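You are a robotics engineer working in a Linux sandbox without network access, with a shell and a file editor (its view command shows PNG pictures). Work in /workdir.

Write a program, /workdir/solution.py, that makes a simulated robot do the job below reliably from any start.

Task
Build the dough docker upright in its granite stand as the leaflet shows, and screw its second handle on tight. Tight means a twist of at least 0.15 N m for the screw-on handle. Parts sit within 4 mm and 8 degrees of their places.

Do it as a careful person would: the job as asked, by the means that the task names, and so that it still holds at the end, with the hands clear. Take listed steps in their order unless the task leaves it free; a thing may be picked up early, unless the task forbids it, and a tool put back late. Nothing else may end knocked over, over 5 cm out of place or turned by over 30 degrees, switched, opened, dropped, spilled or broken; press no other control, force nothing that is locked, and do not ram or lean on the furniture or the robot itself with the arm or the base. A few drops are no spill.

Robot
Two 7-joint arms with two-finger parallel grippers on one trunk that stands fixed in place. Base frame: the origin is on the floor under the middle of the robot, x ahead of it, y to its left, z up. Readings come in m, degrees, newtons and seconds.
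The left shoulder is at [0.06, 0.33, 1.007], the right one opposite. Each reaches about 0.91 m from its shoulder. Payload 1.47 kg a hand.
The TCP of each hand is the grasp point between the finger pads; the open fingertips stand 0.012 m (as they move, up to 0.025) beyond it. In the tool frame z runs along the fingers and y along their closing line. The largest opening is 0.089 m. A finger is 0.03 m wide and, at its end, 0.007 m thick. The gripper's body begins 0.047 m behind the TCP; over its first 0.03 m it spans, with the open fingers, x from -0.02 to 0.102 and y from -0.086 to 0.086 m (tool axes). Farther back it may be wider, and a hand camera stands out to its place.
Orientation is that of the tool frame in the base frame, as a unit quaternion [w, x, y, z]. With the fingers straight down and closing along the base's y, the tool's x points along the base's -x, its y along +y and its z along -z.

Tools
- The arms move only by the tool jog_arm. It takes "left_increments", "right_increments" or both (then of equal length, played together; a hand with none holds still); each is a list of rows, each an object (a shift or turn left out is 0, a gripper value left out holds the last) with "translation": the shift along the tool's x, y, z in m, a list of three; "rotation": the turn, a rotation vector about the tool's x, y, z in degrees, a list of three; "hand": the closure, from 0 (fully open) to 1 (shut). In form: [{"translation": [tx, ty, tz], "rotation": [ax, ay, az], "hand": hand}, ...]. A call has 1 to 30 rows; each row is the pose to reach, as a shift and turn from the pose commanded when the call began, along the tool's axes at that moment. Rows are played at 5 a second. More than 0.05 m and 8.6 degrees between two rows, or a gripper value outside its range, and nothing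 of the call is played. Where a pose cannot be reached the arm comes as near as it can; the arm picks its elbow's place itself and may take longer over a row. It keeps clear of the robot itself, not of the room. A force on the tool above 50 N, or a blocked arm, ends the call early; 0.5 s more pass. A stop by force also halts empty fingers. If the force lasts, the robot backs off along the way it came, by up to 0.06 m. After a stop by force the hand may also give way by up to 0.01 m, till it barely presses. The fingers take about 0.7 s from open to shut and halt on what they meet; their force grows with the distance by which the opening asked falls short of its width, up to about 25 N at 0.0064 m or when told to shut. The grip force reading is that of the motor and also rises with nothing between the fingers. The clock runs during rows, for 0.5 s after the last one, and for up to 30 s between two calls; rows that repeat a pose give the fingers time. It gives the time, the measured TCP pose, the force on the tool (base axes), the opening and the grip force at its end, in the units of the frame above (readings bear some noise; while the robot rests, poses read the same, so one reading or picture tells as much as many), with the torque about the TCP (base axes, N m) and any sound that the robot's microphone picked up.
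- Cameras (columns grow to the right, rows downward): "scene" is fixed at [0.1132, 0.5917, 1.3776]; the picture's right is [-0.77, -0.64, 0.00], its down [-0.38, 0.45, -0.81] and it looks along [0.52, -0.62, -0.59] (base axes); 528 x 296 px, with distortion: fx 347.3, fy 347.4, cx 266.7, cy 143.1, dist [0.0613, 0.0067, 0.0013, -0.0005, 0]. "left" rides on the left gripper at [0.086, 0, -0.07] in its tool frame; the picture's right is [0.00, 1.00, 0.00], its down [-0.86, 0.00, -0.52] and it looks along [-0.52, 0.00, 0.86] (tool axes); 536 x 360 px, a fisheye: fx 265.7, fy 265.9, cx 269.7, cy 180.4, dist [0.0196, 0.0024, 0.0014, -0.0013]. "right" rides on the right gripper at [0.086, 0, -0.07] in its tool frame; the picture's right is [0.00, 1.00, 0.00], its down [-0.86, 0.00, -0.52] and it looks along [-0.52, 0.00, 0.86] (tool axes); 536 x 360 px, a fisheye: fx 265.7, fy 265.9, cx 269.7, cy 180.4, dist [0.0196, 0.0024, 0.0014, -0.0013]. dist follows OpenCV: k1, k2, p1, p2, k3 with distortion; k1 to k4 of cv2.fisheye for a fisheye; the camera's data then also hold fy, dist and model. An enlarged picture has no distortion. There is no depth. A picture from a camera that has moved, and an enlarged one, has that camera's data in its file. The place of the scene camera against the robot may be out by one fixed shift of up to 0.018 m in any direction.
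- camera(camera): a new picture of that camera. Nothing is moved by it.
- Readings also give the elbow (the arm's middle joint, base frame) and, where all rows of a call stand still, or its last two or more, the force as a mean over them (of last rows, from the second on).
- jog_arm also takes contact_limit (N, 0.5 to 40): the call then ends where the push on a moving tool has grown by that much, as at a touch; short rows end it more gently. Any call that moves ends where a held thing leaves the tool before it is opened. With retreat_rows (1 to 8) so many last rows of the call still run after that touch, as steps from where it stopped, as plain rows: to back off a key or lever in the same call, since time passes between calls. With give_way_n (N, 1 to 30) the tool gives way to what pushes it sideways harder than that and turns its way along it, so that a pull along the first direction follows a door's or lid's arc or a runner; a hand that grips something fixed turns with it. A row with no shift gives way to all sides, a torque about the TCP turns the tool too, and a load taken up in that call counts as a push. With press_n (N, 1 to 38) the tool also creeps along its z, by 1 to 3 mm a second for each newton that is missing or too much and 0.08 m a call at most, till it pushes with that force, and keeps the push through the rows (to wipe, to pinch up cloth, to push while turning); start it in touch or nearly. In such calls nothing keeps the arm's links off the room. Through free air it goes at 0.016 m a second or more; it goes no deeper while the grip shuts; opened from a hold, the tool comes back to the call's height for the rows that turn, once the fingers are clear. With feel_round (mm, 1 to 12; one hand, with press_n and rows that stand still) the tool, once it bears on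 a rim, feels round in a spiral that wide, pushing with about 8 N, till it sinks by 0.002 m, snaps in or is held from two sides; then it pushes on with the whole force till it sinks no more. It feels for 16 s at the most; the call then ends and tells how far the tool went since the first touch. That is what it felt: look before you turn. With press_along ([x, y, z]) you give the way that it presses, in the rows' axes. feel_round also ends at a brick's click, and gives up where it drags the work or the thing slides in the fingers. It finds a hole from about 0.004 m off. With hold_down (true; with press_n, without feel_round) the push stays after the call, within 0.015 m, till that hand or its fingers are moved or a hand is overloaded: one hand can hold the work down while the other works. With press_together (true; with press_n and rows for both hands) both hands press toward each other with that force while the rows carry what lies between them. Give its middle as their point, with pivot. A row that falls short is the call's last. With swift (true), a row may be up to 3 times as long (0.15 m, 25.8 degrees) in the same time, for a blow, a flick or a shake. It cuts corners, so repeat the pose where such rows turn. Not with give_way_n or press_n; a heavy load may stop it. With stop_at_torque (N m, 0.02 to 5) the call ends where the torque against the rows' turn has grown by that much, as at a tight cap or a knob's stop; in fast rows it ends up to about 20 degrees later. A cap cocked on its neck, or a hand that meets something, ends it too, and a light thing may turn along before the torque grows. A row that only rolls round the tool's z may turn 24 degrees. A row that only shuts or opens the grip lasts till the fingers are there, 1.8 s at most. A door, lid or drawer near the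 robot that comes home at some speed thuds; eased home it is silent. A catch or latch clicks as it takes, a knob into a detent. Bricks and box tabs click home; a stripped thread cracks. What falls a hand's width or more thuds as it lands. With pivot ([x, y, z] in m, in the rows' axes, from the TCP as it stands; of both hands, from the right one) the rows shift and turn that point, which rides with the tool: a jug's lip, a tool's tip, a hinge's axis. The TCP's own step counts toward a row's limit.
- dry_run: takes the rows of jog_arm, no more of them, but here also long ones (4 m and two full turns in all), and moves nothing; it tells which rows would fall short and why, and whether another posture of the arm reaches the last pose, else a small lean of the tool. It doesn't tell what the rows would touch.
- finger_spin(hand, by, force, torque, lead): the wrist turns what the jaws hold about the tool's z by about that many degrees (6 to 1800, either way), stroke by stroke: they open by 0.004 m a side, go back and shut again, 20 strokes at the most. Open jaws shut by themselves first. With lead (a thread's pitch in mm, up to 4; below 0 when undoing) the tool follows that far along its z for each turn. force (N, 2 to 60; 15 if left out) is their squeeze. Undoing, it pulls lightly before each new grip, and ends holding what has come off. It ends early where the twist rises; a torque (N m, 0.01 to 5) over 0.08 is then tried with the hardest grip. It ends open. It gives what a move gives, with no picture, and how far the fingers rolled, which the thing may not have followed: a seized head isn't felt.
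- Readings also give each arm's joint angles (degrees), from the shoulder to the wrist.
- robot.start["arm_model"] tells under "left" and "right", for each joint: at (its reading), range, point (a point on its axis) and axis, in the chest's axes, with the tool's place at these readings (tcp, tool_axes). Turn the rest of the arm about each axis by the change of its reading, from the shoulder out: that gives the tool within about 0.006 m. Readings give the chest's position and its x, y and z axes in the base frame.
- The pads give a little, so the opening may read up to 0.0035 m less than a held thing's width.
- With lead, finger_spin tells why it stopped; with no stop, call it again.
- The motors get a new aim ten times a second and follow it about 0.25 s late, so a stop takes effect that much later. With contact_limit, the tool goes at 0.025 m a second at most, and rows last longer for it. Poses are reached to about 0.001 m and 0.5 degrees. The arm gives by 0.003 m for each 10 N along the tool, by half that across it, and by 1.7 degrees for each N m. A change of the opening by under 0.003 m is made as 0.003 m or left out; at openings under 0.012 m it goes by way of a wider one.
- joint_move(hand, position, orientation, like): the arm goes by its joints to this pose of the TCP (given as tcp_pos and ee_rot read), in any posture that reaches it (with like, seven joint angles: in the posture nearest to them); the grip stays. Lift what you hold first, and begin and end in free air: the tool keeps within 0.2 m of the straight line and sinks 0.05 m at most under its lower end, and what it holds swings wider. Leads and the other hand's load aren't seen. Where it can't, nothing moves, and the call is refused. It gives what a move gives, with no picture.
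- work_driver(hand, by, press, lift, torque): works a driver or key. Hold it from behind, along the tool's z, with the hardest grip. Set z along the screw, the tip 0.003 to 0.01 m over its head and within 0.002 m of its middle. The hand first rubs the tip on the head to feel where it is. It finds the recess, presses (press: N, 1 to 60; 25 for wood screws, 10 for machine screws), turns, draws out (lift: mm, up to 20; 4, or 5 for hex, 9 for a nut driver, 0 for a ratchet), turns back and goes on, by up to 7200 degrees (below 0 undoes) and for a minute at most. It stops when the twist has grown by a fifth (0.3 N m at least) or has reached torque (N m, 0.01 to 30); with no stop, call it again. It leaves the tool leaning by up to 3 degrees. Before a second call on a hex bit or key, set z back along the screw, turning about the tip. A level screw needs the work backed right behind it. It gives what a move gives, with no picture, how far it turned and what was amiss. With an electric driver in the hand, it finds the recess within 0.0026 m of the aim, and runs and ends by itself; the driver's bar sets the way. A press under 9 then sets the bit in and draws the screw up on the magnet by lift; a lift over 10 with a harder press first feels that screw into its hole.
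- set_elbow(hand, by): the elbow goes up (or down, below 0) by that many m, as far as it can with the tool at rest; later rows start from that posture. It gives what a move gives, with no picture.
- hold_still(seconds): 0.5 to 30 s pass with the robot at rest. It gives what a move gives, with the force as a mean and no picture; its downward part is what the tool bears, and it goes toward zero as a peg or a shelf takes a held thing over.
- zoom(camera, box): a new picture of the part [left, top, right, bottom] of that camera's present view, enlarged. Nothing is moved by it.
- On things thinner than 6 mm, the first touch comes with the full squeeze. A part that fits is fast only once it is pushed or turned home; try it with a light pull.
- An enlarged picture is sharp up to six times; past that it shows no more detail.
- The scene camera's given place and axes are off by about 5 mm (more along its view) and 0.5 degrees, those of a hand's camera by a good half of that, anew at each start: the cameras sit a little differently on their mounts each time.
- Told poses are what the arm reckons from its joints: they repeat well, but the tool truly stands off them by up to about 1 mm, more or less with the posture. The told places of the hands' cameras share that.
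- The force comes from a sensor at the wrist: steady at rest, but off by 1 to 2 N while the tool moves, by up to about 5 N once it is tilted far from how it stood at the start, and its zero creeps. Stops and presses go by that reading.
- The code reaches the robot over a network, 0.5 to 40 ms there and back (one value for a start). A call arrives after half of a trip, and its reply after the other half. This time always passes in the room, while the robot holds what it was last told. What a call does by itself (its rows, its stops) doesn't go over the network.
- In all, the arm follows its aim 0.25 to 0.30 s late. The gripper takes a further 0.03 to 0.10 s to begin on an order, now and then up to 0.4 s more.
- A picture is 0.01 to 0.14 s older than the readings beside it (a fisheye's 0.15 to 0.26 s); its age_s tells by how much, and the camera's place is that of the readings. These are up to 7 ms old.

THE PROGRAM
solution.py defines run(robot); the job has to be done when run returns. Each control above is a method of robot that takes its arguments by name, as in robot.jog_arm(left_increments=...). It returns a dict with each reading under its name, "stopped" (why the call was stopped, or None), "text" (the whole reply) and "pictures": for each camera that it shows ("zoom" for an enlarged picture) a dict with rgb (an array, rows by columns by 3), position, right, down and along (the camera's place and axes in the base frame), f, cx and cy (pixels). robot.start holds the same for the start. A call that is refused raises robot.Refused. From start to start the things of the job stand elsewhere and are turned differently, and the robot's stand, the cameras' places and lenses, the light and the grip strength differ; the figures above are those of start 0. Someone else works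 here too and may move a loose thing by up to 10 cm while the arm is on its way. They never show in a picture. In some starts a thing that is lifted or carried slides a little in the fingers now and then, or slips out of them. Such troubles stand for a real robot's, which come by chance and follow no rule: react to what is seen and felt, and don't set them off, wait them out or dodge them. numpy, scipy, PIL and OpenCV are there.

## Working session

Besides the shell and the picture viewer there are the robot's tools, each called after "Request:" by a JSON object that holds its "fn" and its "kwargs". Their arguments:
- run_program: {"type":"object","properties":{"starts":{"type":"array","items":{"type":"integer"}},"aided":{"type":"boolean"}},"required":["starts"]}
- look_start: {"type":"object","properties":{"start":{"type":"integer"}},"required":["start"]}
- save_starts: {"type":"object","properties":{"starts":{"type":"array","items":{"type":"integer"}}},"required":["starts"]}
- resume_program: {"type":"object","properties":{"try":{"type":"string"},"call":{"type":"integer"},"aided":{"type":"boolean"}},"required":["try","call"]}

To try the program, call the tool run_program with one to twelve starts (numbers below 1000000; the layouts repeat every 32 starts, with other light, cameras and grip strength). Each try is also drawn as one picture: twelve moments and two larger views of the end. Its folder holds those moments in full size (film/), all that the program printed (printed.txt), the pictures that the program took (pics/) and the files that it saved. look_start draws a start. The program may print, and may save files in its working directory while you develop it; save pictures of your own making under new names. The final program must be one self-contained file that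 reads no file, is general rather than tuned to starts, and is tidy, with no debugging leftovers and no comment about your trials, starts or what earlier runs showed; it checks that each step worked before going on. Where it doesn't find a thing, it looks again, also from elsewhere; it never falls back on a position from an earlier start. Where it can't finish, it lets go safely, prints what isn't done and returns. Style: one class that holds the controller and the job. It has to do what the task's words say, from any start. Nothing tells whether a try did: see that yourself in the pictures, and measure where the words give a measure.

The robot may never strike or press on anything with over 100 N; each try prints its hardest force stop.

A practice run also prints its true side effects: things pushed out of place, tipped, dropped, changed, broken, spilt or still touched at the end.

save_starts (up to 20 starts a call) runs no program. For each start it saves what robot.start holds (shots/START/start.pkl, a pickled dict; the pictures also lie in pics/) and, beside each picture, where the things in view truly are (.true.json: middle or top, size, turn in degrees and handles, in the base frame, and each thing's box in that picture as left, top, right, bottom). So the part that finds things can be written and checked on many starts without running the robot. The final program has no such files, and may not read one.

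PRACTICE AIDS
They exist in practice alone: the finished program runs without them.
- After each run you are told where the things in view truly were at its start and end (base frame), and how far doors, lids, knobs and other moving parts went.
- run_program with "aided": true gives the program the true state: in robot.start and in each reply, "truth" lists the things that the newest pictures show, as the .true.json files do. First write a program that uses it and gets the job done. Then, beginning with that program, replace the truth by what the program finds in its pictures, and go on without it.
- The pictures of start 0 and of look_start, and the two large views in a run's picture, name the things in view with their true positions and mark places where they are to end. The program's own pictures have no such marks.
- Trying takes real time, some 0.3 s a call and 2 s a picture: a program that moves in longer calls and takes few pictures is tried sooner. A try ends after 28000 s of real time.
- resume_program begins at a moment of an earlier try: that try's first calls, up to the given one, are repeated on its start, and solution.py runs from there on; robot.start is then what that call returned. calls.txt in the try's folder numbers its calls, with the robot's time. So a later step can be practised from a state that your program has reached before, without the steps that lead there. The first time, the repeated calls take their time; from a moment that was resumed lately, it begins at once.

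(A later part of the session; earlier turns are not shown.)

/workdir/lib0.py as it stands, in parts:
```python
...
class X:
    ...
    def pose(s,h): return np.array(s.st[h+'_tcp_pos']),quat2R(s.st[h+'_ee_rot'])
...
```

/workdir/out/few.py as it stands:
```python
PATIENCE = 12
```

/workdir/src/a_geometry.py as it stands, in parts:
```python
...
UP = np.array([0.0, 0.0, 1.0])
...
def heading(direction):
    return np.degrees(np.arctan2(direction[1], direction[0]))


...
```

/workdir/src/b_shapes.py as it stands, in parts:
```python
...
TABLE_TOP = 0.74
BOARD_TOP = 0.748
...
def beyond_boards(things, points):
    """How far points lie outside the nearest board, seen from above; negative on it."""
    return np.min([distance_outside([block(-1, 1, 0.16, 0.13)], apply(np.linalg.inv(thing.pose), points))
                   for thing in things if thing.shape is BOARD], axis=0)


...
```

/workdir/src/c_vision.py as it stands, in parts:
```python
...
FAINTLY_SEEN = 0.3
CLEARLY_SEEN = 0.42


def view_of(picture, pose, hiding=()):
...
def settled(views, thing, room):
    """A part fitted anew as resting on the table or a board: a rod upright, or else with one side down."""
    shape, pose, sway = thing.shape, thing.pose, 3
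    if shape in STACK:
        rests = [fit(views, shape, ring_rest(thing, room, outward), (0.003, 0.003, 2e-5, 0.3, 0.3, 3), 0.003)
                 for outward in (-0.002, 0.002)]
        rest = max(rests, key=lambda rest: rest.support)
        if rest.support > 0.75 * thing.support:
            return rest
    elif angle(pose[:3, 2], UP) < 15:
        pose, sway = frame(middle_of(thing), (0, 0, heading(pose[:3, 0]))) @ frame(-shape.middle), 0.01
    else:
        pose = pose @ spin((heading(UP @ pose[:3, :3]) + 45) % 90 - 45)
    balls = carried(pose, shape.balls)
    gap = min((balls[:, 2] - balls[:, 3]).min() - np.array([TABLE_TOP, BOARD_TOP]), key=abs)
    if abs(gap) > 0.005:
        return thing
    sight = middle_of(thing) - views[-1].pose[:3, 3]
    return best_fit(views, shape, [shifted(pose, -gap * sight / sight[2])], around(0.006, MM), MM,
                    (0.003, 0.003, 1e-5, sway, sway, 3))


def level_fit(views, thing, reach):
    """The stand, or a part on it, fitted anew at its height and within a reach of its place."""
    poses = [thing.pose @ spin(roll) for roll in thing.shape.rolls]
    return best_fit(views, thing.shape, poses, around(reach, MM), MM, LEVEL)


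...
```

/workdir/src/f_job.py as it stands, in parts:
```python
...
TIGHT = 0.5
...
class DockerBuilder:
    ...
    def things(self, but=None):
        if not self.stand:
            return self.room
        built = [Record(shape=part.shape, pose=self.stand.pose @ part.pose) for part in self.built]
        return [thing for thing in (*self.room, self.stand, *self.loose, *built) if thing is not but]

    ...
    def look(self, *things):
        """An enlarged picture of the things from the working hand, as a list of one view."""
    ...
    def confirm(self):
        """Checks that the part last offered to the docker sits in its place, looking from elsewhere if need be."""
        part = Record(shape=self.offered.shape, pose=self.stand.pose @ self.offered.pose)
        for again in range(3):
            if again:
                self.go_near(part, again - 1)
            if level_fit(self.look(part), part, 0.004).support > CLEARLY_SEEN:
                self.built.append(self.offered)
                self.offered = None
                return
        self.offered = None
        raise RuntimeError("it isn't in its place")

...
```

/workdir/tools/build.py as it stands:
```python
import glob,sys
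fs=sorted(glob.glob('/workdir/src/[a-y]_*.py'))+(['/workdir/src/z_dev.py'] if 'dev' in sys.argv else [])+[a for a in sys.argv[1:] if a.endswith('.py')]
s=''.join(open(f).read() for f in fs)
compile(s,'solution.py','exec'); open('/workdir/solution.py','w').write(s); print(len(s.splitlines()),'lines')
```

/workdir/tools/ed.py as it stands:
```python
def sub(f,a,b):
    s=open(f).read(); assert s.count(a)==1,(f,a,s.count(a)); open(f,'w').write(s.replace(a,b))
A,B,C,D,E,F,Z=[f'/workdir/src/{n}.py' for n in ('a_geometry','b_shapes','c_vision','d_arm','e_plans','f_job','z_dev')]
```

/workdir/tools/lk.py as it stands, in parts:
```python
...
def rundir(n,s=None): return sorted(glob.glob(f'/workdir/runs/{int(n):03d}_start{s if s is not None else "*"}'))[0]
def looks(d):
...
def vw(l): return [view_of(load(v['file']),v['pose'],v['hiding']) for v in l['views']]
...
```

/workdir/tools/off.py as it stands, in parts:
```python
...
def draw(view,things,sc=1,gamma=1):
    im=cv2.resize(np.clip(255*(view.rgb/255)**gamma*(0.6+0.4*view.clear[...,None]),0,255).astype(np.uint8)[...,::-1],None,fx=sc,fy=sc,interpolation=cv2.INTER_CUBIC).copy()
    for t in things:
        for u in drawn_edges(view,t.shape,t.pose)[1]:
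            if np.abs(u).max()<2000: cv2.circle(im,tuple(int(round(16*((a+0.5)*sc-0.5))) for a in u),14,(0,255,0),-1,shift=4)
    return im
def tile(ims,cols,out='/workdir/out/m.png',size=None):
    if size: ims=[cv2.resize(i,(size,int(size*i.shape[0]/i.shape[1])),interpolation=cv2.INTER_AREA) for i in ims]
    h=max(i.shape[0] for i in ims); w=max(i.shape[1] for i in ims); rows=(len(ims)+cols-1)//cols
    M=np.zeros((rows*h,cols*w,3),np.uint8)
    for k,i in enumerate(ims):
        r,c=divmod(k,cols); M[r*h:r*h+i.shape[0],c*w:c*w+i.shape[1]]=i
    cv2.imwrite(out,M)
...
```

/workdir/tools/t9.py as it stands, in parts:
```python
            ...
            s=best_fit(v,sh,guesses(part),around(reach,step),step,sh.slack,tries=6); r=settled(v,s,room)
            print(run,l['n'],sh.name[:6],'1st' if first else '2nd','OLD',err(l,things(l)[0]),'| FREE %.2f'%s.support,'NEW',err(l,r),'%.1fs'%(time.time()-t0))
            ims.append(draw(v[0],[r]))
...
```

```bash
cd /workdir/tools; python - <<'E'
from ed import *
sub(C,"CLEARLY_SEEN = 0.42\n","CLEARLY_SEEN = 0.42\nSURELY_SEEN = 0.47\n")
sub(F,"if level_fit(self.look(part), part, 0.004).support > CLEARLY_SEEN:","if level_fit(self.look(part), part, 0.004).support > SURELY_SEEN:")
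sub(F,"for again in range(3):","for again in range(4):")
s=open('t9.py').read().replace("'%.1fs'%(time.time()-t0))","'roll %.1f hd %.1f'%((heading(UP@r.pose[:3,:3])+45)%90-45,heading(r.pose[:3,0])%90),'%.1fs'%(time.time()-t0))")
open('t9.py','w').write(s)
E
python t9.py 19.9,19.10,18.6,19.3,19.14 axle handle | cut -c1-200; python t9.py 19.15 wheel | cut -c1-200 | head -6
```

```text
19.9 33 axle 1st OLD sup 0.62 tilt 88.3/87 err [-0.3 -0.1  0.1] | FREE 0.64 NEW sup 0.58 tilt 89.8/87 err [-4.5 -3.1  5.9] roll 0.5 hd 24.9 0.7s
19.9 36 axle 2nd OLD sup 0.56 tilt 89.2/87 err [-0.5  2.7 -0.1] | FREE 0.68 NEW sup 0.63 tilt 87.3/87 err [-0.4  0.3  0.1] roll 1.0 hd 75.2 0.6s
19.9 95 axle 1st OLD sup 0.53 tilt  0.0/ 0 err [0.1 0.1 0.3] | FREE 0.55 NEW sup 0.53 tilt  0.0/ 0 err [0.1 0.1 0.3] roll 18.9 hd 8.8 1.1s
19.9 98 axle 2nd OLD sup 0.61 tilt  0.0/ 0 err [ 0.6 -0.1  0.3] | FREE 0.66 NEW sup 0.61 tilt  0.0/ 0 err [ 0.6 -0.1  0.3] roll -43.7 hd 38.8 0.8s
19.9 460 screw- 1st OLD sup 0.74 tilt 91.4 | FREE 0.74 NEW sup 0.74 tilt 91.5 roll 0.3 hd 50.0 0.4s
19.9 485 screw- 1st OLD sup 0.73 tilt 91.3 | FREE 0.75 NEW sup 0.74 tilt 91.4 roll 0.5 hd 56.0 0.4s
19.9 509 screw- 1st OLD sup 0.71 tilt 89.3 | FREE 0.71 NEW sup 0.71 tilt 89.4 roll -0.6 hd 81.1 0.4s
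19.9 533 screw- 1st OLD sup 0.24 tilt 0.0 | FREE 0.42 NEW sup 0.24 tilt 0.0 roll -4.1 hd 44.0 0.4s
19.9 557 screw- 1st OLD sup 0.70 tilt 89.4 | FREE 0.71 NEW sup 0.70 tilt 89.4 roll -0.6 hd 81.9 0.4s
19.9 560 screw- 2nd OLD sup 0.55 tilt 17.1 | FREE 0.59 NEW sup 0.29 tilt 0.0 roll 35.2 hd 77.9 0.4s
19.9 563 screw- 2nd OLD sup 0.52 tilt 23.3 | FREE 0.52 NEW sup 0.46 tilt 23.0 roll -1.0 hd 15.7 0.4s
19.9 594 screw- 1st OLD sup 0.72 tilt 89.6 | FREE 0.72 NEW sup 0.72 tilt 89.6 roll -0.6 hd 3.2 0.4s
19.9 597 screw- 2nd OLD sup 0.45 tilt 89.6 | FREE 0.44 NEW sup 0.46 tilt 86.7 roll -1.7 hd 64.6 0.4s
19.9 621 screw- 1st OLD sup 0.28 tilt 0.0 | FREE 0.43 NEW sup 0.28 tilt 0.0 roll -43.4 hd 38.9 0.4s
19.9 645 screw- 1st OLD sup 0.24 tilt 0.0 | FREE 0.44 NEW sup 0.24 tilt 0.0 roll 30.8 hd 43.2 0.4s
19.9 669 screw- 1st OLD sup 0.72 tilt 91.0 | FREE 0.73 NEW sup 0.72 tilt 91.1 roll 0.4 hd 58.8 0.3s
19.9 672 screw- 2nd OLD sup 0.47 tilt 93.7 | FREE 0.27 NEW sup 0.23 tilt 74.5 roll -0.2 hd 46.4 0.3s
19.9 696 screw- 1st OLD sup 0.68 tilt 90.5 | FREE 0.68 NEW sup 0.68 tilt 90.9 roll -0.3 hd 16.5 0.4s
19.9 700 screw- 2nd OLD sup 0.22 tilt 0.0 | FREE 0.37 NEW sup 0.23 tilt 0.0 roll -5.7 hd 81.9 0.3s
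19.9 724 screw- 1st OLD sup 0.30 tilt 0.0 | FREE 0.50 NEW sup 0.30 tilt 0.0 roll -34.6 hd 77.8 0.3s
19.9 748 screw- 1st OLD sup 0.25 tilt 0.0 | FREE 0.43 NEW sup 0.25 tilt 0.0 roll 4.1 hd 37.3 0.3s
19.10 33 axle 1st OLD sup 0.63 tilt 47.7/46 err [-0.3 -1.4  0.5] | FREE 0.65 NEW sup 0.63 tilt 47.7/46 err [-0.4 -1.4  0.4] roll -0.9 hd 1.3 0.6s
19.10 36 axle 2nd OLD sup 0.65 tilt 48.6/46 err [-0.3 -0.9 -0.4] | FREE 0.64 NEW sup 0.65 tilt 48.6/46 err [-0.3 -0.9 -0.4] roll 0.6 hd 88.2 0.7s
19.10 389 screw- 1st OLD sup 0.61 tilt 90.0 | FREE 0.61 NEW sup 0.61 tilt 90.0 roll 0.2 hd 43.3 0.5s
19.10 392 screw- 2nd OLD sup 0.77 tilt 90.9 | FREE 0.82 NEW sup 0.77 tilt 91.0 roll 0.2 hd 47.8 0.3s
19.10 411 screw- 1st OLD sup 0.71 tilt 0.0 | FREE 0.74 NEW sup 0.71 tilt 0.0 roll 29.3 hd 59.7 0.4s
19.10 414 screw- 2nd OLD sup 0.68 tilt 0.0 | FREE 0.76 NEW sup 0.68 tilt 0.0 roll 14.8 hd 59.5 0.4s
18.6 33 axle 1st OLD sup 0.27 tilt 51.7/46 err [ 1.6 -3.  -5.2] | FREE 0.68 NEW sup 0.68 tilt 46.5/46 err [0.2 0.2 0.7] roll -1.7 hd 2.6 0.7s
18.6 57 axle 1st OLD sup 0.30 tilt 34.7/46 err [ 1.3  5.1 13.4] | FREE 0.68 NEW sup 0.68 tilt 45.1/46 err [0.6 0.6 2.2] roll -1.5 hd 2.7 0.9s
18.6 81 axle 1st OLD sup 0.36 tilt 50.4/46 err [2.4 1.  4.3] | FREE 0.53 NEW sup 0.56 tilt 45.7/46 err [ 0.2 -0.3  1.7] roll -0.5 hd 1.4 0.8s
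18.6 105 axle 1st OLD sup 0.26 tilt 91.6/46 err [ 47.  365.2 -66.3] | FREE 0.28 NEW sup 0.28 tilt 104.4/46 err [ 43.2 372.7 -80.5] roll 33.1 hd 7.3 0.8s
18.6 129 axle 1st OLD sup 0.45 tilt 46.3/46 err [ 0.6 -0.   1.1] | FREE 0.55 NEW sup 0.62 tilt 46.2/46 err [-0.6 -0.2  0.8] roll -1.4 hd 2.4 0.8s
18.6 132 axle 2nd OLD sup 0.58 tilt 46.2/46 err [ 0.  -0.9  1.3] | FREE 0.56 NEW sup 0.58 tilt 48.0/46 err [-0.  -0.8 -1.1] roll -1.8 hd 3.2 0.7s
18.6 181 axle 1st OLD sup 0.73 tilt  0.0/ 0 err [-1.8  0.2  0.2] | FREE 0.76 NEW sup 0.75 tilt  0.0/ 0 err [-1.8  0.2  0.2] roll -20.2 hd 29.4 1.0s
18.6 184 axle 2nd OLD sup 0.45 tilt  0.0/ 0 err [-1.9 -0.4  0.2] | FREE 0.67 NEW sup 0.61 tilt  0.0/ 0 err [-0.9 -0.1  0.3] roll 37.2 hd 30.6 0.8s
18.6 572 screw- 1st OLD sup 0.62 tilt 97.4 | FREE 0.65 NEW sup 0.52 tilt 99.7 roll 1.4 hd 39.7 0.6s
18.6 575 screw- 2nd OLD sup 0.65 tilt 96.6 | FREE 0.73 NEW sup 0.50 tilt 100.0 roll 0.1 hd 31.2 0.4s
18.6 613 screw- 1st OLD sup 0.72 tilt 0.0 | FREE 0.74 NEW sup 0.72 tilt 0.0 roll -3.4 hd 59.8 0.5s
18.6 616 screw- 2nd OLD sup 0.73 tilt 0.0 | FREE 0.79 NEW sup 0.73 tilt 0.0 roll -12.3 hd 58.9 0.4s
19.3 33 axle 1st OLD sup 0.60 tilt  0.0/ 0 err [0.6 1.6 0.2] | FREE 0.71 NEW sup 0.60 tilt  0.0/ 0 err [0.6 1.6 0.2] roll 29.4 hd 89.1 0.9s
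19.3 36 axle 2nd OLD sup 0.50 tilt  0.0/ 0 err [0.8 1.1 0.2] | FREE 0.60 NEW sup 0.50 tilt  0.0/ 0 err [0.8 1.1 0.2] roll -31.9 hd 6.3 0.8s
19.3 95 axle 1st OLD sup 0.59 tilt  0.0/ 0 err [-0.4  0.   0.2] | FREE 0.60 NEW sup 0.59 tilt  0.0/ 0 err [-0.4  0.   0.2] roll 0.5 hd 79.0 1.0s
19.3 98 axle 2nd OLD sup 0.64 tilt  0.0/ 0 err [0.7 0.4 0.3] | FREE 0.68 NEW sup 0.64 tilt  0.0/ 0 err [0.7 0.4 0.3] roll 17.1 hd 84.3 0.8s
19.14 33 axle 1st OLD sup 0.64 tilt  0.0/ 0 err [0.2 0.2 0.2] | FREE 0.70 NEW sup 0.64 tilt  0.0/ 0 err [0.2 0.2 0.2] roll 35.8 hd 82.0 0.9s
19.14 36 axle 2nd OLD sup 0.59 tilt  0.0/ 0 err [0.4 0.4 0.2] | FREE 0.59 NEW sup 0.59 tilt  0.0/ 0 err [0.4 0.4 0.2] roll 23.8 hd 29.8 0.6s
19.14 94 axle 1st OLD sup 0.45 tilt  0.0/ 0 err [-0.9 -0.2  0.2] | FREE 0.57 NEW sup 0.45 tilt  0.0/ 0 err [-0.9 -0.2  0.2] roll 31.3 hd 62.6 0.9s
19.14 97 axle 2nd OLD sup 0.61 tilt  0.0/ 0 err [-0.7  0.4  0.2] | FREE 0.69 NEW sup 0.61 tilt  0.0/ 0 err [-0.7  0.4  0.2] roll -28.3 hd 9.1 0.9s
19.15 55 spiked 1st OLD sup 0.88 tilt  0.0/ 0 err [-0.6  0.5  0.5] | FREE 0.89 NEW sup 0.88 tilt  0.0/ 0 err [-0.6  0.5  0.5] roll -32.4 hd 90.0 0.4s
19.15 58 spiked 2nd OLD sup 0.89 tilt  0.0/ 0 err [0.1 0.1 0.5] | FREE 0.90 NEW sup 0.89 tilt  0.0/ 0 err [0.1 0.1 0.5] roll 4.7 hd 89.9 0.4s
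19.15 101 spiked 1st OLD sup 0.88 tilt  0.0/ 0 err [-0.6  0.1  0.5] | FREE 0.90 NEW sup 0.88 tilt  0.0/ 0 err [-0.6  0.1  0.5] roll 39.3 hd 84.7 0.4s
19.15 104 spiked 2nd OLD sup 0.89 tilt  0.0/ 0 err [-0.1  0.4  0.5] | FREE 0.89 NEW sup 0.89 tilt  0.0/ 0 err [-0.1  0.4  0.5] roll 3.9 hd 84.8 0.4s
19.15 149 spiked 1st OLD sup 0.87 tilt  0.0/ 0 err [0.  0.2 0.5] | FREE 0.88 NEW sup 0.87 tilt  0.0/ 0 err [0.  0.2 0.5] roll 39.9 hd 39.0 0.5s
19.15 152 spiked 2nd OLD sup 0.88 tilt  0.0/ 0 err [-0.1  0.2  0.5] | FREE 0.88 NEW sup 0.88 tilt  0.0/ 0 err [-0.1  0.2  0.5] roll 8.6 hd 38.8 0.4s
```

```bash
cd /workdir/tools; python - <<'E'
from ed import *
sub(C,'''    gap = min((balls[:, 2] - balls[:, 3]).min() - np.array([TABLE_TOP, BOARD_TOP]), key=abs)
    if abs(gap) > 0.005:
''','''    gap = np.min(balls[:, 2] - balls[:, 3] - np.where(beyond_boards(room, balls[:, :3]) < 0, BOARD_TOP, TABLE_TOP))
    if abs(gap) > 0.009:
''')
E
python t9.py 19.9,19.10,18.6,19.11,18.0 axle handle | cut -c1-200 | grep -v "^19.9 [5-7]"; python - <<'E'
from t9 import *
L=looks(rundir(18,6)); ims=[]
for l in L:
    if l['n'] in (572,575) and l['kind'] in('settled','best_fit'): ims.append(draw(vw(l)[0],things(l)))
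tile(ims,4,size=450)
E
```

```text
19.9 33 axle 1st OLD sup 0.62 tilt 88.3/87 err [-0.3 -0.1  0.1] | FREE 0.64 NEW sup 0.61 tilt 89.6/87 err [ 1.1 -0.1 -1.9] roll 1.1 hd 23.3 0.7s
19.9 36 axle 2nd OLD sup 0.56 tilt 89.2/87 err [-0.5  2.7 -0.1] | FREE 0.68 NEW sup 0.63 tilt 87.3/87 err [-0.4  0.3  0.1] roll 1.0 hd 75.2 0.7s
19.9 95 axle 1st OLD sup 0.53 tilt  0.0/ 0 err [0.1 0.1 0.3] | FREE 0.55 NEW sup 0.53 tilt  0.0/ 0 err [0.1 0.1 0.3] roll 18.9 hd 8.8 0.9s
19.9 98 axle 2nd OLD sup 0.61 tilt  0.0/ 0 err [ 0.6 -0.1  0.3] | FREE 0.66 NEW sup 0.61 tilt  0.0/ 0 err [ 0.6 -0.1  0.3] roll -43.7 hd 38.8 0.9s
19.9 460 screw- 1st OLD sup 0.74 tilt 91.4 | FREE 0.74 NEW sup 0.74 tilt 91.5 roll 0.3 hd 50.0 0.3s
19.9 485 screw- 1st OLD sup 0.73 tilt 91.3 | FREE 0.75 NEW sup 0.74 tilt 91.4 roll 0.5 hd 56.0 0.3s
19.10 33 axle 1st OLD sup 0.63 tilt 47.7/46 err [-0.3 -1.4  0.5] | FREE 0.65 NEW sup 0.63 tilt 47.7/46 err [-0.4 -1.4  0.4] roll -0.9 hd 1.3 0.6s
19.10 36 axle 2nd OLD sup 0.65 tilt 48.6/46 err [-0.3 -0.9 -0.4] | FREE 0.64 NEW sup 0.65 tilt 48.6/46 err [-0.3 -0.9 -0.4] roll 0.6 hd 88.2 0.6s
19.10 389 screw- 1st OLD sup 0.61 tilt 90.0 | FREE 0.61 NEW sup 0.61 tilt 90.0 roll 0.2 hd 43.3 0.3s
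19.10 392 screw- 2nd OLD sup 0.77 tilt 90.9 | FREE 0.82 NEW sup 0.77 tilt 91.0 roll 0.2 hd 47.8 0.3s
19.10 411 screw- 1st OLD sup 0.71 tilt 0.0 | FREE 0.74 NEW sup 0.71 tilt 0.0 roll 29.3 hd 59.7 0.4s
19.10 414 screw- 2nd OLD sup 0.68 tilt 0.0 | FREE 0.76 NEW sup 0.68 tilt 0.0 roll 14.8 hd 59.5 0.3s
18.6 33 axle 1st OLD sup 0.27 tilt 51.7/46 err [ 1.6 -3.  -5.2] | FREE 0.68 NEW sup 0.68 tilt 46.5/46 err [0.2 0.2 0.7] roll -1.7 hd 2.6 0.6s
18.6 57 axle 1st OLD sup 0.30 tilt 34.7/46 err [ 1.3  5.1 13.4] | FREE 0.68 NEW sup 0.68 tilt 45.1/46 err [0.6 0.6 2.2] roll -1.5 hd 2.7 0.8s
18.6 81 axle 1st OLD sup 0.36 tilt 50.4/46 err [2.4 1.  4.3] | FREE 0.53 NEW sup 0.56 tilt 45.7/46 err [ 0.2 -0.3  1.7] roll -0.5 hd 1.4 0.8s
18.6 105 axle 1st OLD sup 0.26 tilt 91.6/46 err [ 47.  365.2 -66.3] | FREE 0.28 NEW sup 0.28 tilt 104.4/46 err [ 43.2 372.7 -80.5] roll 33.1 hd 7.3 0.9s
18.6 129 axle 1st OLD sup 0.45 tilt 46.3/46 err [ 0.6 -0.   1.1] | FREE 0.55 NEW sup 0.62 tilt 46.2/46 err [-0.6 -0.2  0.8] roll -1.4 hd 2.4 0.8s
18.6 132 axle 2nd OLD sup 0.58 tilt 46.2/46 err [ 0.  -0.9  1.3] | FREE 0.56 NEW sup 0.58 tilt 48.0/46 err [-0.  -0.8 -1.1] roll -1.8 hd 3.2 0.8s
18.6 181 axle 1st OLD sup 0.73 tilt  0.0/ 0 err [-1.8  0.2  0.2] | FREE 0.76 NEW sup 0.75 tilt  0.0/ 0 err [-1.8  0.2  0.2] roll -20.2 hd 29.4 1.0s
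18.6 184 axle 2nd OLD sup 0.45 tilt  0.0/ 0 err [-1.9 -0.4  0.2] | FREE 0.67 NEW sup 0.61 tilt  0.0/ 0 err [-0.9 -0.1  0.3] roll 37.2 hd 30.6 0.9s
18.6 572 screw- 1st OLD sup 0.62 tilt 97.4 | FREE 0.65 NEW sup 0.52 tilt 99.7 roll 1.4 hd 39.7 0.3s
18.6 575 screw- 2nd OLD sup 0.65 tilt 96.6 | FREE 0.73 NEW sup 0.50 tilt 100.0 roll 0.1 hd 31.2 0.3s
18.6 613 screw- 1st OLD sup 0.72 tilt 0.0 | FREE 0.74 NEW sup 0.72 tilt 0.0 roll -3.4 hd 59.8 0.4s
18.6 616 screw- 2nd OLD sup 0.73 tilt 0.0 | FREE 0.79 NEW sup 0.73 tilt 0.0 roll -12.3 hd 58.9 0.3s
19.11 33 axle 1st OLD sup 0.56 tilt  0.0/ 0 err [-1.1 -0.2  0.2] | FREE 0.59 NEW sup 0.56 tilt  0.0/ 0 err [-1.1 -0.2  0.2] roll 23.4 hd 76.0 1.0s
19.11 36 axle 2nd OLD sup 0.53 tilt  0.0/ 0 err [-0.5  0.1  0.2] | FREE 0.58 NEW sup 0.53 tilt  0.0/ 0 err [-0.5  0.1  0.2] roll -14.8 hd 76.6 0.9s
19.11 363 screw- 1st OLD sup 0.71 tilt 91.6 | FREE 0.70 NEW sup 0.70 tilt 91.4 roll 1.8 hd 43.0 0.5s
19.11 366 screw- 2nd OLD sup 0.71 tilt 90.5 | FREE 0.71 NEW sup 0.71 tilt 90.5 roll -0.4 hd 43.6 0.4s
19.11 383 screw- 1st OLD sup 0.76 tilt 90.6 | FREE 0.76 NEW sup 0.76 tilt 90.6 roll 0.4 hd 35.4 0.5s
19.11 386 screw- 2nd OLD sup 0.70 tilt 91.0 | FREE 0.85 NEW sup 0.72 tilt 91.1 roll 0.4 hd 19.1 0.5s
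19.11 403 screw- 1st OLD sup 0.74 tilt 0.0 | FREE 0.80 NEW sup 0.74 tilt 0.0 roll -24.6 hd 59.6 0.4s
19.11 406 screw- 2nd OLD sup 0.86 tilt 0.0 | FREE 0.84 NEW sup 0.86 tilt 0.0 roll -39.8 hd 59.7 0.4s
18.0 33 axle 1st OLD sup 0.56 tilt  0.0/ 0 err [-0.5 -0.5  0.2] | FREE 0.66 NEW sup 0.56 tilt  0.0/ 0 err [-0.4 -0.4  0.2] roll 30.5 hd 7.5 0.7s
18.0 36 axle 2nd OLD sup 0.52 tilt  0.0/ 0 err [-0.2 -0.1  0.2] | FREE 0.59 NEW sup 0.56 tilt  0.0/ 0 err [-0.1 -0.1  0.2] roll 28.2 hd 3.7 0.9s
18.0 386 screw- 1st OLD sup 0.68 tilt 92.9 | FREE 0.70 NEW sup 0.69 tilt 91.2 roll -0.3 hd 75.4 0.5s
18.0 389 screw- 2nd OLD sup 0.76 tilt 91.6 | FREE 0.75 NEW sup 0.75 tilt 91.6 roll -0.2 hd 81.8 0.3s
18.0 406 screw- 1st OLD sup 0.72 tilt 90.4 | FREE 0.74 NEW sup 0.72 tilt 90.4 roll 0.4 hd 11.2 0.4s
18.0 410 screw- 2nd OLD sup 0.82 tilt 90.8 | FREE 0.87 NEW sup 0.77 tilt 91.5 roll -0.9 hd 29.0 0.4s
18.0 428 screw- 1st OLD sup 0.67 tilt 0.0 | FREE 0.68 NEW sup 0.67 tilt 0.0 roll -14.8 hd 60.2 0.3s
18.0 432 screw- 2nd OLD sup 0.83 tilt 0.0 | FREE 0.85 NEW sup 0.83 tilt 0.0 roll -10.4 hd 60.1 0.4s
```

View /workdir/out/m.png

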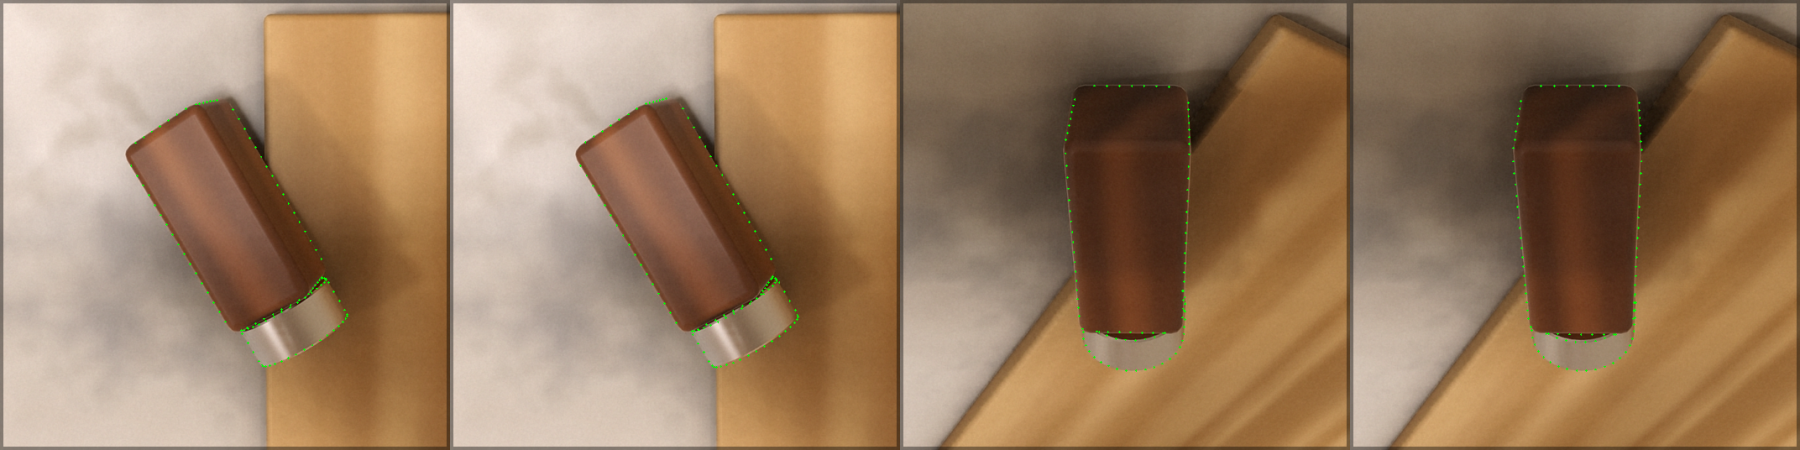

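```bash
cd /workdir
python tools/build.py dev out/few.py
```

```text
1441 lines
```

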